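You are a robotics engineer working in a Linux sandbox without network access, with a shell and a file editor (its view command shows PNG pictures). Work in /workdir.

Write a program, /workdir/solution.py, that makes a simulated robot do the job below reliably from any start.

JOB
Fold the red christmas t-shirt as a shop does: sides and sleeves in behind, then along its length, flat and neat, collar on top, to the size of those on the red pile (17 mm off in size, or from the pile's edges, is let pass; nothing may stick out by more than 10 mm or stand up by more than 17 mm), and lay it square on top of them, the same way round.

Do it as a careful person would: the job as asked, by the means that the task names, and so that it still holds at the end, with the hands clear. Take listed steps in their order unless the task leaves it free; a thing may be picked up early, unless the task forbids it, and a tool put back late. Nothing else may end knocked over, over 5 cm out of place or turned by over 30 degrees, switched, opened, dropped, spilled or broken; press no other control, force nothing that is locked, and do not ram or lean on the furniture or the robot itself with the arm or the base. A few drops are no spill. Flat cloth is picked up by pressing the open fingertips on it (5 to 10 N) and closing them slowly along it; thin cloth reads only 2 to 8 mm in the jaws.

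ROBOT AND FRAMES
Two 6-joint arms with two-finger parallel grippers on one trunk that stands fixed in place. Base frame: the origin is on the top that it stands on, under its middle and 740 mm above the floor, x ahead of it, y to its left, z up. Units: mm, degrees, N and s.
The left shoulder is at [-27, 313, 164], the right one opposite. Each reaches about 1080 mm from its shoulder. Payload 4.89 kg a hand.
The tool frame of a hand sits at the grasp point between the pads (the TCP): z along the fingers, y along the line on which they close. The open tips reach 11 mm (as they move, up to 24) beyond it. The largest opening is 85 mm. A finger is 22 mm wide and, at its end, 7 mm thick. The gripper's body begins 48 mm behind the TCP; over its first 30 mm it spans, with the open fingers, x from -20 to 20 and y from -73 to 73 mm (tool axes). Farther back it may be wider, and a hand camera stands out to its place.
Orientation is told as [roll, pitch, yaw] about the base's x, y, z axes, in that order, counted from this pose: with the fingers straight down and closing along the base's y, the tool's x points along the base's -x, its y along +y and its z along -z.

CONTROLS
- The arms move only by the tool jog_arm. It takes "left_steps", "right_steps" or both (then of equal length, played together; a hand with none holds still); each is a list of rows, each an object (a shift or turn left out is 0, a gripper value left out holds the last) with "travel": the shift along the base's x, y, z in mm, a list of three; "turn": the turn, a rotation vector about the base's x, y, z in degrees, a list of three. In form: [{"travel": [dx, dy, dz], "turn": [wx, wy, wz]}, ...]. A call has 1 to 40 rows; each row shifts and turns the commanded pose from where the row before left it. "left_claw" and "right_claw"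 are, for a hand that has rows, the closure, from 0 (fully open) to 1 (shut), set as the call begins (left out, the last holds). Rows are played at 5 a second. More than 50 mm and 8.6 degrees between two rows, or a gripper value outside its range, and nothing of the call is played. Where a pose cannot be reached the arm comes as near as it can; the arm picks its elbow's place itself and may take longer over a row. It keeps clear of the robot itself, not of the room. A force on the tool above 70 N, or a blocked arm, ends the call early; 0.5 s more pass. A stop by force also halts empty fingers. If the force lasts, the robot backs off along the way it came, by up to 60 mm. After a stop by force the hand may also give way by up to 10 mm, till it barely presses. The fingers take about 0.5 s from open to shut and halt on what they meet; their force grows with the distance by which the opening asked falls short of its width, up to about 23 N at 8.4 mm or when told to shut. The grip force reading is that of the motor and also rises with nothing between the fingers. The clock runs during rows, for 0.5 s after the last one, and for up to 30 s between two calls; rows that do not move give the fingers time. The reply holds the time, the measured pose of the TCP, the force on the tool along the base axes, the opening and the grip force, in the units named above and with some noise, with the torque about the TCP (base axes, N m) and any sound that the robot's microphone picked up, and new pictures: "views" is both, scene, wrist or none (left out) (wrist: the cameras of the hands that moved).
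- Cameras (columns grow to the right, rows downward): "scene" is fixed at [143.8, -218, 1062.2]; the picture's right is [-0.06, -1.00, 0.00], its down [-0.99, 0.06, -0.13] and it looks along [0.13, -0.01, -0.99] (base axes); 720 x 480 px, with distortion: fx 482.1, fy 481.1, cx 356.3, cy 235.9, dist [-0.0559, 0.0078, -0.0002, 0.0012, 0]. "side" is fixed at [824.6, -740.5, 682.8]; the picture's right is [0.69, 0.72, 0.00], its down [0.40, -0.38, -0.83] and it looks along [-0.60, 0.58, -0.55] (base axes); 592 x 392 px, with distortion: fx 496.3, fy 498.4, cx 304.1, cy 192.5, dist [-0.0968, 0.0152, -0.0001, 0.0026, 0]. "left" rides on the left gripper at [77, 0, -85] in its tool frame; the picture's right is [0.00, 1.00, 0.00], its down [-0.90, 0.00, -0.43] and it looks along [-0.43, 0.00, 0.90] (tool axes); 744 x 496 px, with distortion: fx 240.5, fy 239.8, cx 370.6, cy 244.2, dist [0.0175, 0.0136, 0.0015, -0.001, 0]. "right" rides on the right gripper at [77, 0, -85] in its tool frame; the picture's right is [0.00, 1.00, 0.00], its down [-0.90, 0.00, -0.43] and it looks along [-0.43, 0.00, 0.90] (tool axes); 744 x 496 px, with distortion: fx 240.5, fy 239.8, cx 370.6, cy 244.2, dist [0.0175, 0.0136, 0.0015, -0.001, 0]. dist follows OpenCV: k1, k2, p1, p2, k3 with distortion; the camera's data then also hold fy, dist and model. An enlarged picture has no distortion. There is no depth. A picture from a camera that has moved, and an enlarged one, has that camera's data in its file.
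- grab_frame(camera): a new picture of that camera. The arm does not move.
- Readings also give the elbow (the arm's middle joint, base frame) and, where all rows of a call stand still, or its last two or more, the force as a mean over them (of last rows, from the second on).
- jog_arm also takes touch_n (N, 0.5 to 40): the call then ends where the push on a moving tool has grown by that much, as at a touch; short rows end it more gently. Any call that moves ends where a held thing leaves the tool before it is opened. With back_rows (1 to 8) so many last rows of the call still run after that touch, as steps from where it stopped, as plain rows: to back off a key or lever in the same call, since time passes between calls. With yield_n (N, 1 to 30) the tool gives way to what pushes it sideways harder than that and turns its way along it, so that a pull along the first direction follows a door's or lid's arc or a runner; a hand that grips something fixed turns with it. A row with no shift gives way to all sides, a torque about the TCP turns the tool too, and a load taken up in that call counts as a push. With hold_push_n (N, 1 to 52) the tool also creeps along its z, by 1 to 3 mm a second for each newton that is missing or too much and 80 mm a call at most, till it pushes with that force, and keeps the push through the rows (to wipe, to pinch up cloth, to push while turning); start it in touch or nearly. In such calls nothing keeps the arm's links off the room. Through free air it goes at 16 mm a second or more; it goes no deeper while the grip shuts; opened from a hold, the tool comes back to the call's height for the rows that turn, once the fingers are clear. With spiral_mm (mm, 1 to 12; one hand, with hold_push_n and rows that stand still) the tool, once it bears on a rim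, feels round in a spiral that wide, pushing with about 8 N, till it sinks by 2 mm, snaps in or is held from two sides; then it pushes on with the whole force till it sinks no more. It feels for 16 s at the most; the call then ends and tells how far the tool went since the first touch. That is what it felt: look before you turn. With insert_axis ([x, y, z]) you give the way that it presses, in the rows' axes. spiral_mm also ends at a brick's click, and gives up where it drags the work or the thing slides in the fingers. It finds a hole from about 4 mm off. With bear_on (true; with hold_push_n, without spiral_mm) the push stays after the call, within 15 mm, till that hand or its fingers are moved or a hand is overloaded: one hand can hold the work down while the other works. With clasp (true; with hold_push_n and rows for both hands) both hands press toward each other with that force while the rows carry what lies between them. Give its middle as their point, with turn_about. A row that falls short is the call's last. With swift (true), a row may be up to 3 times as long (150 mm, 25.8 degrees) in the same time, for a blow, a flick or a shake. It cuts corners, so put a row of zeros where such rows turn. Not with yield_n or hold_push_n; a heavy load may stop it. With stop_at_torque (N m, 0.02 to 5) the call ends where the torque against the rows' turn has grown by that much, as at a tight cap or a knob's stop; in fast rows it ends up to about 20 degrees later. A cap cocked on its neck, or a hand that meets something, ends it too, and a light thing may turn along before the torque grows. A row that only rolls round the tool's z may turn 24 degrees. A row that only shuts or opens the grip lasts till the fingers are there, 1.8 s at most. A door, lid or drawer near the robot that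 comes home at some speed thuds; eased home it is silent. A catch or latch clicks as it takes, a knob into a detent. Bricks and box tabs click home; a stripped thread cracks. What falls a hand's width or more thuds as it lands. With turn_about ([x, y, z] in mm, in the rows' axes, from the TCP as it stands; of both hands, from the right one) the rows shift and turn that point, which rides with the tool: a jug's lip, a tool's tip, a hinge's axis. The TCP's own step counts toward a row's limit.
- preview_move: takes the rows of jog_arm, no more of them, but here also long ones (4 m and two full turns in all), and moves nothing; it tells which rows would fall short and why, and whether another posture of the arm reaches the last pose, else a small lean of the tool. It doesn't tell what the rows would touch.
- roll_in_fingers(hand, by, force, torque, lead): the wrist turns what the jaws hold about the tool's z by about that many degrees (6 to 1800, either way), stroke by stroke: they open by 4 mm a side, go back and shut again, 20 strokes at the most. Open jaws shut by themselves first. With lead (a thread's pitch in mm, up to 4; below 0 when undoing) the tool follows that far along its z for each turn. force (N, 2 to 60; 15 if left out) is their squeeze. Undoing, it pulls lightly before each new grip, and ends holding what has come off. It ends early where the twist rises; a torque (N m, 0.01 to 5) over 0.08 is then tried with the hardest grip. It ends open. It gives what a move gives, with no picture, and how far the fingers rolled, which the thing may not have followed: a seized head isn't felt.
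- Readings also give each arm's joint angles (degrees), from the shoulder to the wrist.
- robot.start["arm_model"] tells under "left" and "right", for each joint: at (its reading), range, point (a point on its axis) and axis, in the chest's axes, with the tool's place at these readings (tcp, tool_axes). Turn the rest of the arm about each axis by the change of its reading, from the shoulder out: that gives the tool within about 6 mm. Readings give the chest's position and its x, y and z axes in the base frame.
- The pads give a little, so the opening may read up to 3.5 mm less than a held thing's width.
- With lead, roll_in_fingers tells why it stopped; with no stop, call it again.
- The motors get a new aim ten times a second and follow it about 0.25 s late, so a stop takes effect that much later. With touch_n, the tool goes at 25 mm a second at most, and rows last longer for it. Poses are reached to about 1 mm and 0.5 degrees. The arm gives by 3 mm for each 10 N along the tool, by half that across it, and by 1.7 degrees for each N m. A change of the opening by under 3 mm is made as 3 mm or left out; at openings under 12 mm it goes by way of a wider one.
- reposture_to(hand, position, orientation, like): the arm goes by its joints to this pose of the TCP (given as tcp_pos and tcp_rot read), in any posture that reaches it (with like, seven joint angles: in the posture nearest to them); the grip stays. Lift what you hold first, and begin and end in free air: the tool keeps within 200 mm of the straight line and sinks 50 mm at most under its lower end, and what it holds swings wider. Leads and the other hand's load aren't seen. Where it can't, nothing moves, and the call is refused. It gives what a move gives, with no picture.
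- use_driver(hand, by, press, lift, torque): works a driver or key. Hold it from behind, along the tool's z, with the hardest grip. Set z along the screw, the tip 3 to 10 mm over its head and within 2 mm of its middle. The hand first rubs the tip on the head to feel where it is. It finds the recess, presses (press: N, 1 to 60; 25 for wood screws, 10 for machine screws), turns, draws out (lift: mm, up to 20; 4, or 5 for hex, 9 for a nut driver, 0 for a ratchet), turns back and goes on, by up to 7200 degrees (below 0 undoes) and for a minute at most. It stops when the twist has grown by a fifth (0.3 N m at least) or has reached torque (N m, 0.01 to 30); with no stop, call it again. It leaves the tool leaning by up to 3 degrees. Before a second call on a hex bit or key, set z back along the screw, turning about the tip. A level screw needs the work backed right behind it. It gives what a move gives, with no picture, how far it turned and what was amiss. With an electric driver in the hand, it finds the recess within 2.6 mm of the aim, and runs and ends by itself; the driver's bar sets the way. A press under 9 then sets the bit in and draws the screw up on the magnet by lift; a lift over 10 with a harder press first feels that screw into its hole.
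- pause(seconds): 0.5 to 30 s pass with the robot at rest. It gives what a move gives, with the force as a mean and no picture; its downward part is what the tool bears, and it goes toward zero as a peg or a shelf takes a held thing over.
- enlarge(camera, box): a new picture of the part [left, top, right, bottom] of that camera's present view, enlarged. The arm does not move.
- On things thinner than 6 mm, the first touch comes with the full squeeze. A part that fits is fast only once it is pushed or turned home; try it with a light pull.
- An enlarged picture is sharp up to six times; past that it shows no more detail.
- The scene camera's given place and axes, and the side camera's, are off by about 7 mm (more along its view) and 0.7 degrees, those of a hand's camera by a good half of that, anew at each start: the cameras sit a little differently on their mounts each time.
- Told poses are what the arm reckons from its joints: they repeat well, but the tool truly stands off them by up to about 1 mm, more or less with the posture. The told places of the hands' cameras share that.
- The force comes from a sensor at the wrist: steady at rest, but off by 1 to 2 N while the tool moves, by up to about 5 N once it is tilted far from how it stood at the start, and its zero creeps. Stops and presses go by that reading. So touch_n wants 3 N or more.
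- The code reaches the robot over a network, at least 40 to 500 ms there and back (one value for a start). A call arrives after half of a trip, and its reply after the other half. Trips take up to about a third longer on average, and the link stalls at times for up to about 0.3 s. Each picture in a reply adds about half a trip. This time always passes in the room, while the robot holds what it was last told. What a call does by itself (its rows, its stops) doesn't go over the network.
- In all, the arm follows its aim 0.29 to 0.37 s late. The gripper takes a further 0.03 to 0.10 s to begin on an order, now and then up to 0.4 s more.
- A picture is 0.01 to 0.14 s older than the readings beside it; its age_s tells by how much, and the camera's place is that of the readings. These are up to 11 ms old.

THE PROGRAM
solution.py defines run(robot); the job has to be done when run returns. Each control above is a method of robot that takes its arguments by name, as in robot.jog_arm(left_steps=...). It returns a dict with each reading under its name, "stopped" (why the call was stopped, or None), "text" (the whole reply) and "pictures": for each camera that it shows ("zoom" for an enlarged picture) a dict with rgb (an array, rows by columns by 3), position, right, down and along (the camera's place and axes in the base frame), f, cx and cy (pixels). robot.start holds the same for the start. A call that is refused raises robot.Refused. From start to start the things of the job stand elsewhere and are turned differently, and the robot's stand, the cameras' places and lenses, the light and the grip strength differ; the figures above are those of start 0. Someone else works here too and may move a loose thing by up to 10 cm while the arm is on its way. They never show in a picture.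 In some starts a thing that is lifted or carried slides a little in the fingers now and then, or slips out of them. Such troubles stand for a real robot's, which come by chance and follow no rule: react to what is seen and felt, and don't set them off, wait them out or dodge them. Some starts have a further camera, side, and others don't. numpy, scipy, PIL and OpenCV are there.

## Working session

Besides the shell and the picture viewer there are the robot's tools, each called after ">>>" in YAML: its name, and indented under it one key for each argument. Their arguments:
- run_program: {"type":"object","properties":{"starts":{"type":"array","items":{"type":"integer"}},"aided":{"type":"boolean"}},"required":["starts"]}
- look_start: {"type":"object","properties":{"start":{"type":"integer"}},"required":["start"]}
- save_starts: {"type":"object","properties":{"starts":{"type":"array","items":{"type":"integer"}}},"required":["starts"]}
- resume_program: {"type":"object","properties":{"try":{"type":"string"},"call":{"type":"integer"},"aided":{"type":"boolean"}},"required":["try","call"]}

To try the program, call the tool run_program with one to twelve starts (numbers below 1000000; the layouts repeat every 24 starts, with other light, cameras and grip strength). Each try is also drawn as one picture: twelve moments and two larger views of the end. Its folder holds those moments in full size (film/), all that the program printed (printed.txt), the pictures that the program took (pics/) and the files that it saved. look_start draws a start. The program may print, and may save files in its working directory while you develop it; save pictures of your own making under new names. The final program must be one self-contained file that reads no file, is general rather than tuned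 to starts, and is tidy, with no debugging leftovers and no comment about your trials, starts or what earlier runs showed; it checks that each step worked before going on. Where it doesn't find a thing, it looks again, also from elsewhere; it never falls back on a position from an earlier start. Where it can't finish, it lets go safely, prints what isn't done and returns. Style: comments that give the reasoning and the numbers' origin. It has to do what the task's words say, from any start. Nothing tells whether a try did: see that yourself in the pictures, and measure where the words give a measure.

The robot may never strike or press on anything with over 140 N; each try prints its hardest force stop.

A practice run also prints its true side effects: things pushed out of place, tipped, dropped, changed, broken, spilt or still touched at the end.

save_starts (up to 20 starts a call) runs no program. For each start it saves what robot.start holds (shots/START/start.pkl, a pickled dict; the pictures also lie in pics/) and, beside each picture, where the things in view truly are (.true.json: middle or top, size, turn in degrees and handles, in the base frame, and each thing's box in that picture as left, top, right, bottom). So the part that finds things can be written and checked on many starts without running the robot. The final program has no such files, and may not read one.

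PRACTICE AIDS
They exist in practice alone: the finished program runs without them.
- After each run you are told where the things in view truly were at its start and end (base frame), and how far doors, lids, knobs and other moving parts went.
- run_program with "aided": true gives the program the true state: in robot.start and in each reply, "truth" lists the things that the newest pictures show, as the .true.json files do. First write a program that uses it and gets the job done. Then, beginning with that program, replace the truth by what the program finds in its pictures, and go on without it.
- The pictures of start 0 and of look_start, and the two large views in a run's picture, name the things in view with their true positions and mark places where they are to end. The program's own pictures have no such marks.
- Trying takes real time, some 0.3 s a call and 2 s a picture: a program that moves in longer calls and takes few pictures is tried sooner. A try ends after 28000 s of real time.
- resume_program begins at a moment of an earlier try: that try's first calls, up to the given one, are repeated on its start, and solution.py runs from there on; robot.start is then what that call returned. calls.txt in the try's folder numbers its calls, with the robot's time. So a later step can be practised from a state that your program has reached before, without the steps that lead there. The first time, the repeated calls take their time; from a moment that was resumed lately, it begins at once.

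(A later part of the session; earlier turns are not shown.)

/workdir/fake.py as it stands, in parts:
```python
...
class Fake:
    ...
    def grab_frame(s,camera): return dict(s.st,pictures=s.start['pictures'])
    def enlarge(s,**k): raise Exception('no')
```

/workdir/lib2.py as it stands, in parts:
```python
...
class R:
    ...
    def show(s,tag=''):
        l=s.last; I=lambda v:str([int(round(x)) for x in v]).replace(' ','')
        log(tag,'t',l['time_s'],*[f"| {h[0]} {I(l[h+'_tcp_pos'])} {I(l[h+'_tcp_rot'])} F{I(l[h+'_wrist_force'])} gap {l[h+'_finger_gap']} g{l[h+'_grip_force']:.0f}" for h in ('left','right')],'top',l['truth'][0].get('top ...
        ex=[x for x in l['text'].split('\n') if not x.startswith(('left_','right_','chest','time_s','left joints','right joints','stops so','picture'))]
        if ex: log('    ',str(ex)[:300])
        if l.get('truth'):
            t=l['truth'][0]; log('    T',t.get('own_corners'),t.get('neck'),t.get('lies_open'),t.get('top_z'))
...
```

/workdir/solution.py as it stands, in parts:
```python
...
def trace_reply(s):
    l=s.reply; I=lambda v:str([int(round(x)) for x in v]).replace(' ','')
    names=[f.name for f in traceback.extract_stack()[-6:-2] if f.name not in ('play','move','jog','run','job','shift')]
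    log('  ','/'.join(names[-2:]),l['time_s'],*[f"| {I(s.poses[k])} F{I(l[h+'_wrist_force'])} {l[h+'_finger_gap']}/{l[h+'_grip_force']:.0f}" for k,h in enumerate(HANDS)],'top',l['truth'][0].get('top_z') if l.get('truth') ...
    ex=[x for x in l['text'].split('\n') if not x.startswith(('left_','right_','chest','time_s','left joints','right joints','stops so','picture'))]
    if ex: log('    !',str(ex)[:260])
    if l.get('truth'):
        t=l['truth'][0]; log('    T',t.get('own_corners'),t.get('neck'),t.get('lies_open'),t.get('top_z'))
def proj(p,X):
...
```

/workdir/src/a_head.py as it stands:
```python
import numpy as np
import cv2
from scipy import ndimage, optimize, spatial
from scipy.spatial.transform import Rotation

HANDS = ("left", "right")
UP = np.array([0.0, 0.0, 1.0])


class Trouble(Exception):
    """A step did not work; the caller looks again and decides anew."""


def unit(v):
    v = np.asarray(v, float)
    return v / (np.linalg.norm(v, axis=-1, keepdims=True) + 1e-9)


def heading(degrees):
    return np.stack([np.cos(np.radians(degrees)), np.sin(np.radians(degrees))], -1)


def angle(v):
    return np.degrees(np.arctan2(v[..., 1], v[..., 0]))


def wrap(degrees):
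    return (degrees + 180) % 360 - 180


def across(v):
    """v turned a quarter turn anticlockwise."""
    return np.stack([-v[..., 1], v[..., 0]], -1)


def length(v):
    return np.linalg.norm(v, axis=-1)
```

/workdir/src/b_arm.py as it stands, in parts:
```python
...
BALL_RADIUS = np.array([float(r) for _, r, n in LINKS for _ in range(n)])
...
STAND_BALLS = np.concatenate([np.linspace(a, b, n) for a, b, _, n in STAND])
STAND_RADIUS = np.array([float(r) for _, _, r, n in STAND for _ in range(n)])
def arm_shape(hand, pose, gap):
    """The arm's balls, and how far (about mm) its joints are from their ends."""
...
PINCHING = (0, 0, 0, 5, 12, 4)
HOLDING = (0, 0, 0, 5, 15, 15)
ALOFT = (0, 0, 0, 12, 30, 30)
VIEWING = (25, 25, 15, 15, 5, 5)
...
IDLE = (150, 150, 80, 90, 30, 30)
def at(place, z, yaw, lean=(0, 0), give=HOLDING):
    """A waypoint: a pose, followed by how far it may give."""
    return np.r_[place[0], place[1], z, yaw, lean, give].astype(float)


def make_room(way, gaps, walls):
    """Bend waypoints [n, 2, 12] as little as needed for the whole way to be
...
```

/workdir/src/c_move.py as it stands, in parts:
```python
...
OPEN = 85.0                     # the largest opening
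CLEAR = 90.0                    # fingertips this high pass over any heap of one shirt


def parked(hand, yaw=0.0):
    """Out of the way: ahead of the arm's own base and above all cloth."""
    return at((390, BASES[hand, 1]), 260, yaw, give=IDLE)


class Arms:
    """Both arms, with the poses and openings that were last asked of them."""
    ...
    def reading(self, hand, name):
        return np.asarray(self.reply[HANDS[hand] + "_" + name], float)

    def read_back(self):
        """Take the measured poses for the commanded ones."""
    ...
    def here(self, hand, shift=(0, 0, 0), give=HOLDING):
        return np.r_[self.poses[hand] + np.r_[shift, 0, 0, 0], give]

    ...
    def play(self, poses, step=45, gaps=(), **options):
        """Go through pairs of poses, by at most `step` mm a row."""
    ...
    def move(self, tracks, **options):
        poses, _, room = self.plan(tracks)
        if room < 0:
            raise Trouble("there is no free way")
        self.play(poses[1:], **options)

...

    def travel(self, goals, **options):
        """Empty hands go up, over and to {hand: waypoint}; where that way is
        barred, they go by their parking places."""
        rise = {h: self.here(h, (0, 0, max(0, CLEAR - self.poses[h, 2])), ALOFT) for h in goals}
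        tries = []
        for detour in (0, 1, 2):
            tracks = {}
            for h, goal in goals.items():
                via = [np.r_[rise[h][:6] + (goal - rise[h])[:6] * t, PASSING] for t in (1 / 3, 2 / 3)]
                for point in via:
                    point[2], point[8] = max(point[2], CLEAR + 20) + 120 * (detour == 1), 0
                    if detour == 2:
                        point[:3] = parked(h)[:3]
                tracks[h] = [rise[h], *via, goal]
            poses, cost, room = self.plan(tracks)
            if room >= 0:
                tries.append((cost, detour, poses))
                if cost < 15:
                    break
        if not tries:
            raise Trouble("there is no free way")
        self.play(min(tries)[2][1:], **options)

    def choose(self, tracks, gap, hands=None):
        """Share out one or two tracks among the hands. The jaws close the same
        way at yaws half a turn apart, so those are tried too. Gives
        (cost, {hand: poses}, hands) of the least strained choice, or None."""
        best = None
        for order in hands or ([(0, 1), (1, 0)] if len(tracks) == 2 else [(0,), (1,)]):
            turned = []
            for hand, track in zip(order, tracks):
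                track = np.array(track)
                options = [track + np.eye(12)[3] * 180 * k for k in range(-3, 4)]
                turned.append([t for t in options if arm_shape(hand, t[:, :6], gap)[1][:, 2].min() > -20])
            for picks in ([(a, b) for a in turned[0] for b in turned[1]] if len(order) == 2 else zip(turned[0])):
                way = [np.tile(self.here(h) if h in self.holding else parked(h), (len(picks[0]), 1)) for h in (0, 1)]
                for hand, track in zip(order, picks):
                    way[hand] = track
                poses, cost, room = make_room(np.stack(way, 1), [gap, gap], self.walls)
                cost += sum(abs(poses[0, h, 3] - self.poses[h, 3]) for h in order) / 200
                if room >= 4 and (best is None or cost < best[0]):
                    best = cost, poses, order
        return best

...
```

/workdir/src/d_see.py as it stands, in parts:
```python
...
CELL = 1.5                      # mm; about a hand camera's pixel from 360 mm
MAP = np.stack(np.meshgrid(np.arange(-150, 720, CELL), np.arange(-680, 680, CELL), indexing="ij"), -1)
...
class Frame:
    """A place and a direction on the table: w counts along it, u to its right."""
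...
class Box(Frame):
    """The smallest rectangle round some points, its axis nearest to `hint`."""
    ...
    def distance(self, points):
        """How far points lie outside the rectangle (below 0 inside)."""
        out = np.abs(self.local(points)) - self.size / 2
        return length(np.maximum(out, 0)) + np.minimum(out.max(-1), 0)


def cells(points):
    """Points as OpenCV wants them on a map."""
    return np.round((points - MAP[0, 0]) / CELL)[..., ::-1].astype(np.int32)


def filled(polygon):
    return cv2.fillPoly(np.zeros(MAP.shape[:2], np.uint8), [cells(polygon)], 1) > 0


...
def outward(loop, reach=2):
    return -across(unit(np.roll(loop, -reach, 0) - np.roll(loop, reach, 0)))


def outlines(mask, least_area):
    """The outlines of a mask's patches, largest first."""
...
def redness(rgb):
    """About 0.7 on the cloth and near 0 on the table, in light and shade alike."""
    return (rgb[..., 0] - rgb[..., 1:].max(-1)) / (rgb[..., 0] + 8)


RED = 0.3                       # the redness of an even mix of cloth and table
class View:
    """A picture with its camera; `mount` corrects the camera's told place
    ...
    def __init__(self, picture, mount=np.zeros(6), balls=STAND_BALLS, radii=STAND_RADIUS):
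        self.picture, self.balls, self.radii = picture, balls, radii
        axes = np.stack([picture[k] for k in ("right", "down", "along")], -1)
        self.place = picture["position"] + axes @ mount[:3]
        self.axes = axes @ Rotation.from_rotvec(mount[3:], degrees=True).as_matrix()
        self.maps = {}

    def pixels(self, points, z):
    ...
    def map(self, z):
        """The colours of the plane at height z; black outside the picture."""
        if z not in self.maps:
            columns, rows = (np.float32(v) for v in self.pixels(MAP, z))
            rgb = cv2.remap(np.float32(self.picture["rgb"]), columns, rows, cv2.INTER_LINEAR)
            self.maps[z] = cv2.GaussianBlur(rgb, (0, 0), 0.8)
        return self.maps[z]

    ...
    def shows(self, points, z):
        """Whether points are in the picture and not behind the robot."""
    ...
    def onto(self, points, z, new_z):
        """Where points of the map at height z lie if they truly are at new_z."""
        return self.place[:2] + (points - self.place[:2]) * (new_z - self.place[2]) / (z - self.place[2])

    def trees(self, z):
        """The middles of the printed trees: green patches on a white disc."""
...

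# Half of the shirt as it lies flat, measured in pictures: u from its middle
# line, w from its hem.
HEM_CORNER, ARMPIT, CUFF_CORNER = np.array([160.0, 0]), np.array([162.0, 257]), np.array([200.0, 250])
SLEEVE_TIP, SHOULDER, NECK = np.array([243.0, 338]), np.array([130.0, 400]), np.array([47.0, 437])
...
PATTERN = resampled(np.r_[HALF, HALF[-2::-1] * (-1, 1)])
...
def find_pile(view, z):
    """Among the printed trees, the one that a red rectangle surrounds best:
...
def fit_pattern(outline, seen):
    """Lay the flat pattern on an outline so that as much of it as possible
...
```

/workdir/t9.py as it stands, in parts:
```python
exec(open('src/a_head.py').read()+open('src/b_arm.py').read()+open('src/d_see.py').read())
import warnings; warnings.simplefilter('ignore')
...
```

```bash
cd /workdir; python3 - <<'E'
s=open('src/c_move.py').read()
a=s.index('    def choose(')
s=s[:a]+'''    def choose(self, way, gap, orders=None):
        """Share out the tracks of a way [n, 1 or 2, 12] among the hands. The
        jaws close alike at yaws half a turn apart, so those are tried too.
        Gives the least strained Choice."""
        way, choices = np.array(way), []
        for order in orders or ([(0, 1), (1, 0)] if way.shape[1] == 2 else [(0,), (1,)]):
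            turned = []
            for k, hand in enumerate(order):
                options = [way[:, k] + np.eye(12)[3] * 180 * n for n in range(-3, 4)]
                turned.append([t for t in options if arm_shape(hand, t[:, :6], gap)[1][:, 2].min() > -20])
            for tracks in itertools.product(*turned):
                both = np.array([[self.here(h) if h in self.holding else parked(h) for h in (0, 1)]] * len(way))
                both[:, order] = np.stack(tracks, 1)
                poses, cost, room = make_room(both, [gap, gap], self.walls)
                if room >= 4:
                    cost += sum(abs(poses[0, h, 3] - self.poses[h, 3]) for h in order) / 200
                    choices.append(Choice(cost, poses, order, gap))
        if not choices:
            raise Trouble("the hands can't reach there")
        best = min(choices, key=lambda choice: choice.cost)
        log("choice", best.cost, best.hands, len(choices))  # DEV
        return best

    def press(self, choice, surface=0.0):
        """Press the fingertips on the cloth at the choice's first poses."""
        first, hands, gap = choice.poses[0], list(choice.hands), choice.gap
        goals = {h: np.r_[first[h, :2], CLEAR, first[h, 3:], ALOFT] for h in hands}
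        for other in {0, 1} - set(hands) - set(self.holding):
            goals[other] = np.r_[first[other], IDLE]
        over = self.way_to(goals)

        def down_to(z):
            target = over[-1].copy()
            for h in hands:
                # A leaning fingertip (22 mm wide) touches with its corner, and
                # open fingers are shorter than shut ones by about gap^2 / 900.
                sideways, lengthways = np.abs(heading(first[h, 3] + np.array([0, 90])) @ np.radians(first[h, 4:]))
                target[h] = first[h]
                target[h, 2] = z + surface + 11 * sideways + (gap / 2 + 5) * lengthways - gap ** 2 / 900
            return target

        self.play([*over, down_to(30), down_to(8), down_to(1)], gaps={h: gap for h in hands})
        for _ in range(4):
            # The arm gives 0.3 mm a newton; 5 to 10 N are wanted.
            missing = np.array([7 - self.reading(h, "wrist_force")[2] for h in hands])
            if np.abs(missing).max() < 3.5:
                return
            target = self.poses.copy()
            target[hands, 2] -= 0.3 * missing
            self.play([target])

    def pinch(self, choice, surface=0.0):
        self.press(choice, surface)
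        target = self.poses.copy()
        target[list(choice.hands), 2] += choice.gap ** 2 / 900
        self.holding += choice.hands
        self.play([target], gaps={h: 0.0 for h in choice.hands}, rest=1)
        self.check_hold()

    def check_hold(self):
        # Empty jaws read 0; two layers of this cloth read 1.5 mm or more.
        if any(self.reading(h, "finger_gap") < 0.5 for h in self.holding):
            raise Trouble("a hand holds no cloth")

    def follow(self, choice, start=1, end=None, **options):
        self.play(choice.poses[start:end], **options)
        self.check_hold()

    def stretch(self, most):
        """Draw the hands apart till the cloth is taut. Gives their distance."""
        apart = self.poses[0, :2] - self.poses[1, :2]
        shift = np.r_[unit(apart) * (most - length(apart)) / 2, 0]
        self.shift({0: shift, 1: -shift}, step=8, touch_n=3)
        self.read_back()
        self.check_hold()
        return length(self.poses[0, :2] - self.poses[1, :2])

    def release(self, wipe=(0, 0), gap=30.0):
        """Open a little. The edge that was held stands between the jaws; a
        low stroke of the hands by `wipe` lays it down."""
        hands, self.holding = self.holding, []
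        self.play([self.poses], gaps={h: gap for h in hands})
        if length(wipe):
            self.shift({h: (*wipe, -2) for h in hands}, step=12)
'''
s=s.replace('''    def travel(self, goals, **options):
        """Empty hands go up, over and to {hand: waypoint}; where that way is
        barred, they go by their parking places."""''','''    def way_to(self, goals):
        """Poses by which empty hands go up, over and to {hand: waypoint}; where
        that way is barred, they go higher or by their parking places."""''')
s=s.replace("        self.play(min(tries)[2][1:], **options)\n","        return min(tries)[2][1:]\n")
s=s.replace('''def parked(hand''','''Choice = namedtuple("Choice", "cost poses hands gap")


def parked(hand''')
s=s.replace('''one shirt


Choice''','''one shirt
Choice''')
open('src/c_move.py','w').write(s)
s=open('src/a_head.py').read()
s=s.replace("import numpy as np\nimport cv2\n","import itertools\nfrom collections import namedtuple\n\nimport cv2\nimport numpy as np\n")
open('src/a_head.py','w').write(s)
E
cat > src/e_table.py <<'E'
CLOTH_Z = 3.0                   # the height of a flat shirt's outline


class Sight:
    """The shirt in one picture: its outline, which points of it are true edges
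    rather than the end of what shows, and the flat pattern's place on it."""

    def __init__(self, view, red, outline, seen):
        self.view, self.red, self.outline, self.seen = view, red, outline, seen
        self.middle = MAP[filled(outline)].mean(0)
        self.frame, self.off = fit_pattern(outline, seen)

    def agreement(self, part):
        """The share of a part of the pattern that the outline follows."""
        return (self.off[part] < 9).mean()

    def print_shows(self):
        """Whether the outline encloses much that is not red."""
        inside = ndimage.binary_erosion(filled(self.outline), iterations=5)
        return (inside & ~self.red).sum() * CELL ** 2 > 2500

    def tip(self, k):
        """Outline point k as a tip: its place and the way into the cloth."""
        near = self.outline[(k + np.arange(-12, 13)) % len(self.outline)]
        return self.outline[k], unit(near.mean(0) - self.outline[k])

    def farthest(self, direction, near, reach):
        """The outline's tip in a direction, within reach of a place; or None."""
        close = length(self.outline - near) < reach
        if close.any():
            return self.tip(np.argmax(np.where(close, self.outline @ direction, -np.inf)))
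        return None

    def tips(self):
        """The outline's tips, those that stand out most first."""
        chord = (np.roll(self.outline, 10, 0) + np.roll(self.outline, -10, 0)) / 2
        score = length(self.outline - self.middle) + 2 * ((self.outline - chord) * outward(self.outline)).sum(1)
        score = np.where(ndimage.minimum_filter1d(self.seen, 5, mode="wrap"), score, 0)
        peaks = np.flatnonzero((score == ndimage.maximum_filter1d(score, 21, mode="wrap")) & (score > 0))
        return [self.tip(k) for k in peaks[np.argsort(-score[peaks])]]


class Table:
    """The table's far end, the pile and the shirt, as the hand cameras show them."""

    def __init__(self, arms):
        self.arms, self.mounts = arms, np.zeros((2, 6))
        self.fence(520.0)           # room for a first look; the far side may be a wall
        views = [self.look(np.array([260.0, 110 * s]), 380, hand, 90 * s) for hand, s in ((0, 1), (1, -1))]
        self.find_end(views)
        self.top = 40.0             # a first guess at the pile's height
        self.search_pile(views)
        self.calibrate()
        self.measure_pile()

    def fence(self, wall):
        # A wall behind the robot is out of the cameras' sight; it can be no
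        # nearer than the pole of the scene camera, which leans back to x = -205.
        self.wall = wall
        self.arms.walls = [(np.array([1.0, 0, 0]), wall), (np.array([-1.0, 0, 0]), 205.0)]

    def look(self, place, z, hand=None, yaw=0.0):
        """A picture of a place, with the fingertips at height z. A lean of 15
        degrees and this lead put the place in the middle of what the fingers
        leave free."""
        arms = self.arms
        hand = int(place[1] < 0) if hand is None else hand
        tips = np.minimum(place + heading(yaw) * (63 + 0.14 * z), (self.wall - 130, np.inf))
        goals = {hand: at(tips, z, yaw, 15 * heading(yaw), VIEWING)}
        if 1 - hand not in arms.holding:
            goals[1 - hand] = parked(1 - hand, np.clip(arms.poses[1 - hand, 3], -100, 100))
        arms.play(arms.way_to(goals), gaps={hand: OPEN}, rest=1)
        arms.read_back()
        picture = arms.robot.grab_frame(camera=HANDS[hand])["pictures"][HANDS[hand]]
        balls = np.concatenate([arm_shape(h, arms.poses[h], arms.gaps[h])[0] for h in (0, 1)] + [STAND_BALLS])
        # The radii hold a safety margin of about a fifth that hides nothing.
        return View(picture, self.mounts[hand], balls, 0.8 * np.r_[BALL_RADIUS, BALL_RADIUS, STAND_RADIUS])

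    def find_end(self, views):
        """The table ends where the colour steps most along x: at the dark foot
        of a wall, or at an edge beyond which the bluish floor shows."""
        part = (MAP[:, 0, 0] > 330)[:, None], np.abs(MAP[0, :, 1]) < 330
        part = np.ix_(np.flatnonzero(part[0]), np.flatnonzero(part[1])[::6])
        places, steps = MAP[part], []
        for view in views:
            rgb = view.map(0)[part]
            bare = view.shows(places.reshape(-1, 2), 0).reshape(places.shape[:2])
            bare = ndimage.binary_erosion(bare & (redness(rgb) < RED) & (rgb.min(-1) > 40), np.ones((9, 1)))
            step = ndimage.gaussian_filter1d(np.log(rgb + 5), 2, axis=0, order=1)
            steps.append(np.ma.masked_array(step, np.dstack([~bare] * 3)))
        steps = np.ma.concatenate(steps, 1)
        profile = np.ma.median(steps, axis=1).filled(0) * (steps.count(1) > 10)
        k = np.argmax(length(profile))
        red, _, blue = profile[max(k - 10, 0):k + 10].sum(0)
        self.end = places[k, 0, 0]
        # Blue gains about 18 % on red over an edge, and nothing on a wall.
        self.fence(2000.0 if blue - red > 0.08 else self.end - 8)
        log("end", self.end, float(blue - red))  # DEV

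    def search_pile(self, views):
        """Find the pile in these pictures, or else in pictures from elsewhere."""
        places = [np.array([x, y]) for x in (180.0, 380.0) for y in (250.0, -250.0)]
        while True:
            found = [f for f in (find_pile(view, self.top) for view in views) if f and f[0] > 0.55]
            if found:
                _, self.tree, self.pile = max(found, key=lambda f: f[0])
                return
            if not places:
                raise Trouble("the pile is not to be seen")
            views = [self.look(places.pop(0), 380)]

    def calibrate(self):
        """Both cameras look at the pile's tree from several sides. That gives
        the errors of their mounts, and the pile's height."""
        sights = []
        for hand, (yaw, z) in itertools.product((0, 1), ((90, 330), (90, 170), (0, 230), (-90, 330))):
            try:
                view = self.look(self.tree, z, hand, yaw * (1, -1)[hand])
            except Trouble:
                continue
            sights += [(hand, view.picture, np.array(view.pixels(tree, self.top)))
                       for tree in view.trees(self.top) if length(tree - self.tree) < 30
                       and view.shows(tree + 40 * heading(np.arange(0.0, 360, 45)), self.top).all()]

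        def misfit(x):
            # The mounts err by about 4 mm and 0.4 degrees; a tree is found to 0.5 px.
            mounts = x[3:].reshape(2, 6)
            errors = [(View(picture, mounts[hand]).pixels(x[:2], x[2]) - pixel) / 0.5 for hand, picture, pixel in sights]
            return np.concatenate(errors + [(x[:3] - start[:3]) / 30, (mounts / [3, 3, 3, 0.3, 0.3, 0.3]).ravel()])

        start = np.r_[self.tree, self.top, np.zeros(12)]
        best = optimize.least_squares(misfit, start, loss="soft_l1", f_scale=2).x
        self.tree, self.top, self.mounts = best[:2], best[2], best[3:].reshape(2, 6)
        log("calib", len(sights), best, misfit(best)[:2 * len(sights)] / 2)  # DEV

    def measure_pile(self):
        """The pile's top, from straight above, where its sides don't show."""
        for _ in range(3):
            view = self.look(self.pile.origin + (50, 0), 260)
            found = find_pile(view, self.top)
            if not found or found[0] < 0.55:
                self.search_pile([])
                continue
            moved = length(found[2].origin - self.pile.origin)
            _, self.tree, self.pile = found
            patch = outlines(view.red(self.top) & filled(self.pile.corners(14)), 0)[0]
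            if moved < 40 and view.shows(patch, self.top).mean() > 0.9:
                self.pile = Box(patch, self.pile.axis)
                break
        # The shirt is folded on the other side of the table, beyond `border`.
        self.side = -np.sign(self.pile.origin[1])
        self.border = (self.side * self.pile.corners()[:, 1]).max()
        log("pile", self.pile.origin, float(angle(self.pile.axis)) - 90, self.pile.size, self.top, self.tree, self.pile.local(self.tree))  # DEV
        snap("pile", view, self.top, self.pile.origin, 160, [self.pile.corners()])  # DEV

    def place(self, x, out):
        """The place at x, `out` mm to the working side."""
        return np.array([x, self.side * out], float)

    def sight(self, view, z=CLOTH_Z):
        """The largest red patch beside the pile, or None."""
        corners = self.pile.corners(8)
        corners = np.r_[view.onto(corners, self.top, z), view.onto(self.pile.corners(14), 0, z)]
        pile = filled(cv2.convexHull(np.float32(corners))[:, 0])
        red = view.red(z)
        loops = outlines(red & ~pile, 3000)
        if not loops:
            return None
        outline = loops[0]
        beside = outline + 7 * outward(outline)
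        column, row = np.clip(cells(beside), 0, np.array(red.shape[::-1]) - 1).T
        seen = view.shows(beside, z) & ~pile[row, column] & (outline[:, 0] < self.end - 3)
        return Sight(view, red, outline, seen)

    def shirt(self, place, z=380, name="shirt"):
        """Look at the shirt; again if it is elsewhere or partly out of sight."""
        elsewhere = [self.place(x, out) for x, out in ((280, 250), (280, -50), (280, -330), (80, 200))]
        for _ in range(6):
            sight = self.sight(self.look(place, z))
            if sight is None:
                if not elsewhere:
                    break
                place, z = elsewhere.pop(0), 380
            elif sight.seen.all() or length(sight.middle - place) < 70:
                snap_sight(name, sight)  # DEV
                return sight
            else:
                place = sight.middle
        raise Trouble("the shirt is not to be seen")
E
cat > src/f_spread.py <<'E'
# ---------------------------------------------------------------------------
# Spreading the shirt: flat, face down, its hem towards the pile's side
# ---------------------------------------------------------------------------

SIDES = np.array([[-1, 1], [1, 1]])


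def both(places, z, yaws, lean=(0, 0), give=HOLDING):
    """Waypoints for two hands."""
    return [at(place, height, yaw, lean, give)
            for place, height, yaw in zip(places, np.broadcast_to(z, 2), np.broadcast_to(yaws, 2))]


def spanning(middle, direction, span):
    """Two places `span` apart, the second in that direction (degrees) from the first."""
    return middle + np.outer((-0.5, 0.5), span * heading(direction))


def closing(direction):
    """The yaw at which the jaws close along a direction."""
    return angle(direction) + 90


class Spreader:
    """A heap is opened in steps. Held up by a tip, its lowest point is another
    corner; laid out between those two, it shows further corners; and laid out
    by the corners of its hem, it comes to lie flat."""

    def __init__(self, table):
        self.table, self.arms = table, table.arms
        self.ends, self.tries = [], 0       # where corners were last let go

    def spread(self, place):
        for _ in range(8):
            sight = self.table.shirt(place)
            if self.is_ready(sight):
                return sight
            hem, sleeves = self.corners(sight, HEM_CORNER), self.corners(sight, SLEEVE_TIP)
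            log("spread", sight.agreement(slice(None)), [c is not None for c in hem + sleeves], sight.print_shows())  # DEV
            self.ends = []
            if all(hem):
                place = self.lay_by_hem(sight, hem)
            elif all(sleeves):
                place = self.lay_by_sleeves(sight, sleeves)
            else:
                place = self.lay_by_tail(sight)
        raise Trouble("the shirt does not come to lie flat")

    def is_ready(self, sight):
        table, frame = self.table, sight.frame
        on_table = frame(*PATTERN.T)[:, 0] < table.end - 12
        trunk = on_table & ((PATTERN[:, 1] < 220) | (np.abs(PATTERN[:, 0]) < 105))
        log("ready?", sight.agreement(trunk), frame.origin, float(angle(frame.axis)), sight.print_shows())  # DEV
        return (sight.agreement(trunk) > 0.8 and not sight.print_shows() and frame.axis[1] * table.side > 0.9
                and length(frame.origin - self.hem_place()) < 60)

    def corners(self, sight, corner):
        """The tips at the pattern's two corners of a kind. A corner counts if
        it lies flat, or if it is one that a hand has just let go."""
        tips = []
        for local in SIDES * corner:
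            place = sight.frame(*local)
            out = sight.frame(*unit(local - (0, 200))) - sight.frame.origin
            tip = None
            if sight.agreement(length(PATTERN - local) < 50) > 0.6:
                tip = sight.farthest(out, place, 25)
            elif sight.agreement(slice(None)) > 0.2:
                for end in self.ends:
                    if length(end - place) < 75:
                        tip = sight.farthest(unit(end - sight.middle), end, 60)
            tips.append(tip if tip and tip[0][0] < self.table.end - 4 else None)
        return tips

    def lay_by_tail(self, sight):
        """Hang the shirt from one tip, trail it over the table, and take its tail too."""
        table, arms = self.table, self.arms
        holder, outwards = int(table.side < 0), table.place(0, 1)
        tips = [tip for tip in sight.tips() if tip[0][0] < table.end - 15]
        x, out = min(380, table.end - 100, table.wall - 180), table.border + 150
        # After a try that led nowhere, another tip is taken first.
        for k in np.roll(np.arange(min(len(tips), 3)), -self.tries):
            tip, inward = tips[k]
            try:
                choice = arms.choose([[at(tip + 14 * inward, z, closing(inward), give=give)]
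                                      for z, give in ((0, PINCHING), (130, ALOFT))], 45, [(holder,)])
                break
            except Trouble:
                continue
        else:
            raise Trouble("no tip of the shirt is in reach")
        self.tries += 1
        log("tip", tip, inward)  # DEV
        arms.pinch(choice, 2)
        yaw = 90 if arms.poses[holder, 3] > 0 else -90
        # The shirt's longest diagonal is 525 mm.
        arms.move({holder: [arms.here(holder, (0, 0, 130), ALOFT)] + [
            at(table.place(x, out + far), z, yaw, give=ALOFT)
            for far, z in ((0, 540), (0, 490), (50, 430), (150, 340), (250, 290))]})
        arms.check_hold()
        tail = table.sight(table.look(table.place(x - 30, out - 20), 280, 1 - holder))
        tail = tail and tail.farthest(-outwards, table.place(x, out), 170)
        if not tail:
            raise Trouble("the shirt's tail is not to be seen")
        tip, inward = tail
        log("tail", tip, inward)  # DEV
        arms.pinch(arms.choose([[at(tip + 12 * inward, 0, closing(inward), give=PINCHING)]], 40, [(1 - holder,)]))
        span = length(arms.poses[0, :3] - arms.poses[1, :3]) - 15
        places = spanning(self.hanging_place(), -90, span)
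        yaws = np.floor(arms.poses[:, 3] / 180) * 180 + 90
        arms.move({h: [arms.here(h, (0, 0, 100 * (h != holder)), ALOFT), at(places[h], 380, yaws[h], give=ALOFT)]
                   for h in (0, 1)})
        return self.lay_towards_robot()

    def lay_by_sleeves(self, sight, sleeves):
        tips, inward = (np.array(v) for v in zip(*sleeves))
        grasps = tips + 12 * inward
        middle, direction, span = grasps.mean(0), angle(grasps[1] - grasps[0]), length(grasps[1] - grasps[0]) - 45
        turn = (-direction) % 180 - 90
        yaws = closing(inward)
        last_yaws = np.floor((yaws + turn) / 180) * 180 + 90
        way = [both(grasps, 0, yaws, give=PINCHING), both(spanning(middle, direction, span), 150, yaws, give=ALOFT)]
        way += [both(spanning(middle + t * (self.hanging_place() - middle), direction + t * turn, span),
                     380, yaws + t * (last_yaws - yaws), give=ALOFT) for t in (0.5, 1)]
        choice = self.arms.choose(way, 40)
        self.arms.pinch(choice)
        self.arms.follow(choice)
        return self.lay_towards_robot()

    def hanging_place(self):
        return self.table.place(min(400, self.table.wall - 130), self.table.border + 235)

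    def lay_towards_robot(self):
        """Draw the hanging shirt over the table so that its lower edge lies flat."""
        table, arms = self.table, self.arms
        span = arms.stretch(540) - 12
        far, near = min(table.end - 45, table.wall - 110, 460), 205.0
        # Trailing cloth sags so that each mm of height costs about 0.68 mm of
        # its 338 mm. The hands stop pulling where its edge has come to `far`.
        last_z = (SLEEVE_TIP[1] - (far - near)) / 0.68
        out, yaws = table.border + 235, arms.poses[:, 3]
        way = [both(spanning(table.place(x, out), -90, span - slack), z, yaws, give=ALOFT)
               for x, z, slack in ((far + 50, 365, 0), (far + 40, 310, 0), ((far + near) / 2, 245, 0),
                                   (near, last_z, 10), (near, 25, 50))]
        arms.move(dict(enumerate(zip(*way))))
        arms.check_hold()
        self.ends = list(arms.poses[:, :2].copy())
        arms.release(gap=25)
        return table.place((far + near) / 2 - 20, out)

    def hem_place(self):
        """Beside the pile, with the far corner on the table and the far sleeve off the wall."""
        table = self.table
        return table.place(min(table.end - 178, table.wall - 280, 330), max(table.border + 25, -100))

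    def lay_by_hem(self, sight, hem):
        table, arms, frame = self.table, self.arms, sight.frame
        grasps = np.array([tip for tip, _ in hem]) + 10 * frame.axis + np.outer((12, -12), frame.right)
        middle, direction = grasps.mean(0), angle(grasps[1] - grasps[0])
        span = min(length(grasps[1] - grasps[0]), 2 * HEM_CORNER[0] - 24)
        goal = self.hem_place()
        # The collar touches down 470 mm from there and is then drawn 60 mm,
        # far enough out to pass the nearest arm's shoulder.
        axis = unit(table.place(min(goal[0] + P["tilt"], 400, table.wall - 200) - goal[0], 455))
        top, yaw = goal + 470 * axis, closing(frame.axis)
        way_over = frame.axis * 100 + middle

        def way(turn):
            stations = [both(grasps, 0, yaw, give=PINCHING),
                        both(spanning(middle + 50 * frame.axis, direction, span - 20), 150, yaw, give=ALOFT)]
            stations += [both(spanning(way_over + t * (top - way_over), direction + t * turn, span - 20),
                              z, yaw + t * turn, give=ALOFT) for t, z in ((0.25, 400), (0.5, 450), (0.75, 450))]
            stations += [both(spanning(goal + far * axis, direction + turn, span), z, yaw + turn, -lean * P["lean"] * axis, give)
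                         for far, z, lean, give in ((470, 440, 1, ALOFT), (470, 395, 1, ALOFT), (340, 340, 1, ALOFT),
                                                    (170, 190, 0.8, ALOFT), (50, 50, 0.5, ALOFT), (0, 8, 0.3, HOLDING))]
            stations[5] = both(spanning(top, direction + turn, span - 20), 440, yaw + turn, -P["lean"] * axis, ALOFT)
            return stations

        # Drawn with its trunk trailing as it now lies, the shirt keeps its upper
        # face up; after half a turn more it shows the other. A shirt that lies
        # face up is worth more strain to turn over; a hidden face is a guess.
        keep = wrap(angle(axis) - angle(frame.axis))
        known = sight.agreement(PATTERN[:, 1] > 380) > 0.6
        worth = 1000 if sight.print_shows() else -1000 if known else 5
        choices = []
        for turn, bonus in ((keep, -worth), (keep - 180, worth), (keep + 180, worth)):
            if abs(turn) < 215:
                try:
                    choice = arms.choose(way(turn), 30)
                    choices.append((choice.cost - bonus, turn, choice))
                except Trouble:
                    continue
        if not choices:
            raise Trouble("the hem is out of reach")
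        _, turn, choice = min(choices, key=lambda c: c[0])
        log("hem", float(keep), float(turn), worth, choice.hands, goal, axis)  # DEV
        arms.pinch(choice)
        arms.follow(choice, 1, 6)
        span = arms.stretch(345) - 8
        poses = choice.poses[6:].copy()
        poses[..., :2] = poses[..., :2].mean(1, keepdims=True) + unit(poses[..., :2] - poses[:, ::-1, :2]) * span / 2
        arms.play(poses, step=35)
        arms.check_hold()
        self.ends = list(arms.poses[:, :2].copy())
        arms.release(-P["hemwipe"] * axis, 25)
        return goal + 210 * axis
E
cat > src/g_fold.py <<'E'
# ---------------------------------------------------------------------------
# Folding
# ---------------------------------------------------------------------------

def edge(sight, frame, side, low, high):
    """How far from the frame's middle line the outline runs on one side (+1 or -1), between two w."""
    u, w = frame.local(sight.outline).T
    stations = np.arange(low, high + 1, 8.0)
    return np.array([np.max(side * u[np.abs(w - station) < 4], initial=0) for station in stations])


def ends(sight, frame, u):
    """The least and the greatest w of the outline, at one u."""
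    local = frame.local(sight.outline)
    w = local[np.abs(local[:, 0] - u) < 6, 1]
    if len(w) < 2:
        raise Trouble("the shirt has an odd shape")
    return w.min(), w.max()


class Folder:
    """Folds the shirt that lies face down, and lays it on the pile."""

    def __init__(self, table):
        self.table, self.arms = table, table.arms

    def fold_sides(self, sight):
        table = self.table
        width = table.pile.size[0] + P["width"]
        near = -int(np.sign(sight.frame.right[0]))
        frame = self.fold_side(sight, sight.frame, near, width / 2, (0, 0))
        sight = table.shirt(frame(-near * 40, 215), 340, "half")
        frame = self.refit(sight, frame, near)
        beyond = frame(-near * SLEEVE_TIP[0], SLEEVE_TIP[1])[0] - min(table.end - 10, table.wall - 45)
        if beyond > 15:
            frame = self.slide_in(sight, frame, near, beyond)
            sight = table.shirt(frame(-near * 40, 215), 340, "slid")
            frame = self.refit(sight, frame, near)
        first = np.median(edge(sight, frame, near, 30, 370))
        # Far enough from the arms' bases for the hands to reach the collar later.
        x = min(P["xc"], table.wall - 275)
        pulls = x - frame(0, np.array([10.0, 295.0]))[:, 0]
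        frame = self.fold_side(sight, frame, -near, width - first, pulls)
        sight = table.shirt(frame(0, 215), 300, "strip")
        return sight, frame

    def refit(self, sight, expected, near):
        """The shirt's frame after the first fold."""
        if length(sight.frame(0, 215) - expected(0, 215)) > 45 or sight.frame.axis @ expected.axis < 0.95:
            raise Trouble("the first fold has shifted the shirt")
        log("half", sight.frame.local(expected.origin), float(wrap(angle(sight.frame.axis) - angle(expected.axis))), edge(sight, sight.frame, near, 10, 400)[::4])  # DEV
        return sight.frame

    def slide_in(self, sight, frame, near, beyond):
        """Draw the half-folded shirt towards the robot, till its far sleeve lies on the table."""
        arms, rows = self.arms, np.array([45.0, 330.0])
        u = np.array([edge(sight, frame, near, w, w)[0] for w in rows])
        pulls = np.array([np.clip(beyond - 0.3 * rows[1] * frame.axis[0] * 3, 25, beyond), beyond])
        gap = P["slidegap"]
        inset = 12 if gap else 20
        goal = pulled(frame, near, rows, pulls)
        yaw = closing(frame.right) if gap else closing(frame.axis)
        last_yaw = yaw + wrap(angle(goal.axis) - angle(frame.axis))
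        choice = arms.choose([both(frame(near * (u - inset), rows), 0, yaw, give=PINCHING),
                              both(goal(near * (u - inset - gap / 2), rows), 10, last_yaw, give=PINCHING)], gap)
        if gap:
            arms.pinch(choice, 1)
            arms.follow(choice, step=20)
            arms.release(near * 25 * goal.right)
        else:
            arms.press(choice, 1)
            last = choice.poses[-1].copy()
            last[:, 2] = arms.poses[:, 2]
            arms.play([last], step=12)
        return goal

    def fold_side(self, sight, frame, side, line, pulls):
        """Take the hem corner and the cuff of one side, draw them out by `pulls`
        and turn them over, so that the fold's outside comes to u = line.
        Gives the frame in which the shirt then lies."""
        arms, gap = self.arms, 30.0
        cuff = edge(sight, frame, side, 281, 313)
        rows = np.array([10.0, 297.0])
        u = np.array([edge(sight, frame, side, 12, 12)[0] - 10, np.median(cuff) - 12])
        u -= np.maximum(frame(side * u, rows)[:, 0] - (self.table.end - 22), 0)
        # The inner jaw gathers half the opening; a little more pull makes the cloth taut.
        held = u - gap / 2
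        goal = pulled(frame, side, rows, np.maximum(pulls, gap / 2 + 6))
        flap = held - line
        yaw = closing(frame.right)
        last_yaw = yaw + wrap(angle(goal.axis) - angle(frame.axis))
        height = np.minimum(0.8 * flap, 75)
        way = [both(frame(side * u, rows), 0, yaw, give=PINCHING), both(frame(side * (u + 4), rows), 14, yaw)]
        way += [both(goal(side * (line + out * flap + back), rows), z + up * height, last_yaw)
                for out, back, z, up in ((1, 0, 14, 0), (0.5, 0, 10, 0.7), (-0.1, 0, 10, 1),
                                         (-0.7, P["back"], 10, 0.5), (-1, P["back"], 9, 0))]
        log("side", side, float(line), u, np.array(pulls, float), goal.origin, float(angle(goal.axis)))  # DEV
        choice = arms.choose(way, gap)
        arms.pinch(choice)
        arms.follow(choice, step=25)
        arms.release(-side * 35 * goal.right)
        return goal

    def fold_length(self, sight, frame):
        """Lay the hem on the shoulders. Gives the frame of the packet: at its
        fold, towards the collar."""
        table, arms, gap = self.table, self.arms, 34.0
        box = Box(sight.outline, frame.axis)
        frame = Frame(box(0, -box.size[1] / 2), box.axis)
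        log("strip", box.size, edge(sight, frame, -1, 10, 400)[::4], edge(sight, frame, 1, 10, 400)[::4], ends(sight, frame, -78), ends(sight, frame, 78))  # DEV
        if abs(box.size[0] - table.pile.size[0]) > P["loose"]:
            raise Trouble("the sides are not folded to the pile's width")
        columns = np.array([-62.0, 62.0])
        hem = np.array([ends(sight, frame, u)[0] for u in columns])
        shoulders = np.mean([ends(sight, frame, u)[1] for u in (-78, 78)])
        held = hem + 12 + gap / 2
        # Drawn towards the pile's side, the collar comes away from the arm's base.
        pull = np.clip(table.side * frame(0, shoulders)[1] - 280, gap / 2 + 8, 110)
        goal = Frame(frame(0, -pull), frame.axis)
        last = shoulders - (held - hem) - P["short"]
        line, flap = (held + last) / 2, (last - held) / 2
        yaw = closing(frame.axis)
        low = table.top + 25 if pull > 40 else 25
        way = [both(frame(columns, hem + 12), 0, yaw, give=PINCHING), both(frame(columns, hem + 16), low, yaw)]
        way += [both(goal(columns, line + out * flap), z, yaw)
                for out, z in ((-1 + 0.002 * low, low), (-0.4, 115), (0.3, 115), (0.8, 65), (1, 20))]
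        choice = arms.choose(way, gap)
        arms.pinch(choice, 2)
        arms.follow(choice, step=30)
        arms.release(P["lenwipe"] * frame.axis)
        return Frame(goal(0, line.mean()), frame.axis)

    def lay_on_pile(self, sight, axis):
        """Take the packet by its corners at the collar, through all its layers,
        so that it hangs closed; then lay it face up on the pile, fold first."""
        table, arms, pile, gap = self.table, self.arms, self.table.pile, P["pgap"]
        box = Box(sight.outline, axis)
        frame = Frame(box(0, -box.size[1] / 2), box.axis)
        columns = np.array([-1, 1]) * (box.size[0] / 2 - P["pin"])
        spans = np.array([ends(sight, frame, u) for u in columns])
        log("packet", box.size, spans, edge(sight, frame, -1, 10, 200)[::4], edge(sight, frame, 1, 10, 200)[::4])  # DEV
        if np.abs(box.size - pile.size).max() > P["loose"]:
            raise Trouble("the packet is not of the pile's size")
        rows = spans[:, 1] - P["pbite"]
        grasps = frame(columns, rows)
        hang = rows.mean() - gap / 2
        goal = Frame(pile(0, -box.size[1] / 2), pile.axis)
        turn, yaw = wrap(angle(-pile.axis) - angle(frame.axis)), closing(frame.axis)
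        direction, span = angle(grasps[1] - grasps[0]), length(grasps[1] - grasps[0])
        over, high = frame(0, 60), table.top + hang + 50
        way = [both(grasps, 0, yaw, give=PINCHING)]
        way += [both(frame(columns, rows - back), z, yaw, give=give)
                for back, z, give in ((20, 60, HOLDING), (90, 180, ALOFT), (rows.mean() - 60, high, ALOFT))]
        way += [both(spanning((over + goal(0, -20)) / 2, direction + turn / 2, span), high, yaw + turn / 2, give=ALOFT)]
        held = rows - gap / 2
        way += [both(goal(-columns, held - hang + w), table.top + z, yaw + turn, give=ALOFT if z > 80 else HOLDING)
                for w, z in ((-P["drag"], hang + 45), (-P["drag"], hang - 5), (0.25 * hang, 0.8 * hang),
                             (0.7 * hang, 0.42 * hang), (hang + P["over"], P["endz"]))]
        choice = arms.choose(way, gap)
        arms.pinch(choice, 4)
        arms.follow(choice, 1, 6, step=35, rest=2)
        side_zoom(arms, "hang", (*goal(0, -20), 170), 200)  # DEV
        arms.follow(choice, 6, step=25)
        arms.release(P["pwipe"] * pile.axis)


def pulled(frame, side, rows, pulls):
    """The frame after its middle line was drawn to one side by `pulls` at two rows."""
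    first, second = frame(side * pulls, rows)
    axis = unit(second - first)
    return Frame(first - rows[0] * axis, axis)
E
cat > src/h_job.py <<'E'
# ---------------------------------------------------------------------------
# The job
# ---------------------------------------------------------------------------

def set_down(table):
    """After trouble: lower whatever is still held beside the pile, and let go."""
    arms = table.arms
    arms.read_back()
    holding = [h for h in arms.holding if arms.reading(h, "finger_gap") >= 0.5]
    if holding and arms.poses[holding, 2].max() > CLEAR:
        shift = table.place(min(300, table.end - 150), table.border + 250) - arms.poses[holding, :2].mean(0)
        try:
            arms.move({h: [arms.here(h, (*shift, max(0, 450 - arms.poses[h, 2])), ALOFT),
                           arms.here(h, (*shift, CLEAR - arms.poses[h, 2]), ALOFT)] for h in holding})
        except Trouble:
            arms.shift({h: (0, 0, CLEAR - arms.poses[h, 2]) for h in holding})
    arms.release()


def run(robot):
    arms = Arms(robot)
    table = Table(arms)
    spreader, folder = Spreader(table), Folder(table)
    place = table.place(260, 110)
    for _ in range(P["attempts"]):
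        try:
            sight = spreader.spread(place)
            sight, frame = folder.fold_sides(sight)
            frame = folder.fold_length(sight, frame)
            table.measure_pile()
            sight = table.shirt(frame(0, 115), 250, "packet")
            side_zoom(arms, "packet", frame(0, 115), 170)  # DEV
            folder.lay_on_pile(sight, frame.axis)
            view = table.look(table.pile.origin + (50, 0), 260)
            snap("final", view, table.top + 20, table.pile.origin, 160, [table.pile.corners()])  # DEV
            side_zoom(arms, "final", table.pile.origin, 170)  # DEV
            return
        except Trouble as why:
            print("Trouble:", why)
            log("TROUBLE", why, traceback.extract_tb(why.__traceback__)[1:][-4:])  # DEV
            set_down(table)
            place = table.place(280, table.border + 220)
E
cat > src/dev.py <<'E'
import os, time, traceback, pickle
START=int(os.getcwd().split('start')[-1]) if 'start' in os.getcwd() else 0
LAY=START%24; VAR=START//24
def log(*a):
    f1=lambda x:np.round(np.asarray(x,float),2 if np.abs(x).max()<2 else 0 if np.size(x)>3 and np.abs(x).max()>50 else 1).tolist() if isinstance(x,(np.ndarray,float,np.floating)) and np.size(x) else [f'{q.name}:{q.lineno}' for q in x] if isinstance(x,list) and x and hasattr(x[0],'lineno') else tuple(f1(y) for y in x) if isinstance(x,tuple) else x
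    with open('log.txt','a') as f: print(*[str(f1(x)).replace('.0,',',').replace('.0]',']') for x in a],file=f)
def trace_reply(s):
    l=s.reply; I=lambda v:str([int(round(x)) for x in v]).replace(' ','')
    names=[f.name for f in traceback.extract_stack()[-7:-2] if f.name not in ('play','move','jog','run','job','shift')]
    log('  ','/'.join(names[-2:]),l['time_s'],*[f"| {I(s.poses[k])} F{I(l[h+'_wrist_force'])} {l[h+'_finger_gap']}/{l[h+'_grip_force']:.0f}" for k,h in enumerate(HANDS)])
    ex=[x for x in l['text'].split('\n') if not x.startswith(('left_','right_','chest','time_s','left joints','right joints','stops so','picture'))]
    if ex and ex!=['']: log('    !',str(ex)[:260])
    global TRUTH
    for t in l.get('truth') or []:
        if 'own_corners' in t and 'christmas' in t['name']: TRUTH=t; log('    T',t.get('own_corners'),t.get('neck'),t.get('lies_open'),t.get('top_z'))
TRUTH={}; COUNT=[0]
def snap(name,view,z,c,half,lines=(),dots=()):
    s=half/200; g=np.stack(np.meshgrid(c[0]+half-s*np.arange(400),c[1]+half-s*np.arange(400),indexing='ij'),-1)
    im=cv2.remap(view.picture['rgb'],*(np.float32(v) for v in view.pixels(g,z)),cv2.INTER_CUBIC)[:,:,::-1].copy()
    px=lambda p:np.round((np.array(c)+half-p)/s)[...,::-1].astype(np.int32)
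    for l in lines: cv2.polylines(im,[px(l)],True,(255,255,0))
    for p,col in dots: cv2.circle(im,tuple(map(int,px(p))),0,col,-1)
    cv2.putText(im,f"top {TRUTH.get('top_z')}",(300,392),0,.5,(0,255,255),1)
    COUNT[0]+=1; cv2.imwrite(f's{COUNT[0]:02d}_{name}.png',im); log('snap',COUNT[0],name,'top',TRUTH.get('top_z'))
def snap_sight(name,s):
    o=s.outline; half=max(170,np.ptp(o,axis=0).max()/2+45)
    snap(name,s.view,CLOTH_Z,(o.min(0)+o.max(0))/2,half,dots=[(p,(0,255,0) if e<9 else (255,0,0)) for p,e in zip(s.frame(*PATTERN.T),s.off)]+[(p,(0,255,255)) for p in o[~s.seen]])
def side_zoom(A,name,c,half):
    p=A.robot.start['pictures'].get('side')
    if p is None: return
    X=np.array([*c,20])[:3]-p['position']; z=X@p['along']
    u=p['cx']+p['f']*(X@p['right'])/z; v=p['cy']+p['f']*(X@p['down'])/z; d=half*p['f']/z; H,W=p['rgb'].shape[:2]
    try:
        q=A.robot.enlarge(camera='side',box=[int(max(0,u-d)),int(max(0,v-d*.8)),int(min(W,u+d)),int(min(H,v+d*.8))])
        COUNT[0]+=1; cv2.imwrite(f's{COUNT[0]:02d}_z{name}.png',q['pictures']['zoom']['rgb'][:,:,::-1])
    except Exception as e: log('zoom',str(e)[:100])
E
cat > src/par.py <<'E'
P=dict(tilt=100,lean=25,hemwipe=0,width=-4,xc=310,slidegap=30,back=8,loose=45,short=0,lenwipe=30,pgap=40,pin=16,pbite=14,drag=20,over=0,endz=14,pwipe=30,attempts=1)
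VARS={}
P.update(VARS.get(START,{}))
E
cat > src/z_dev.py <<'E'
_run=run
def run(robot):
    t0=time.time(); c0=time.process_time()
    try: _run(robot)
    except Exception as e: log('EXC',traceback.format_exc()[-900:]); print('EXC',str(e)[:150])
    log('real',time.time()-t0,time.process_time()-c0)
E
cat > build.sh <<'E'
cd /workdir/src; for f in a_head.py b_arm.py c_move.py d_see.py dev.py par.py e_table.py f_spread.py g_fold.py h_job.py z_dev.py; do cat $f; echo; echo; done > ../solution.py
E
sh build.sh; python3 -c "import solution"
```

```text
(no output)
```

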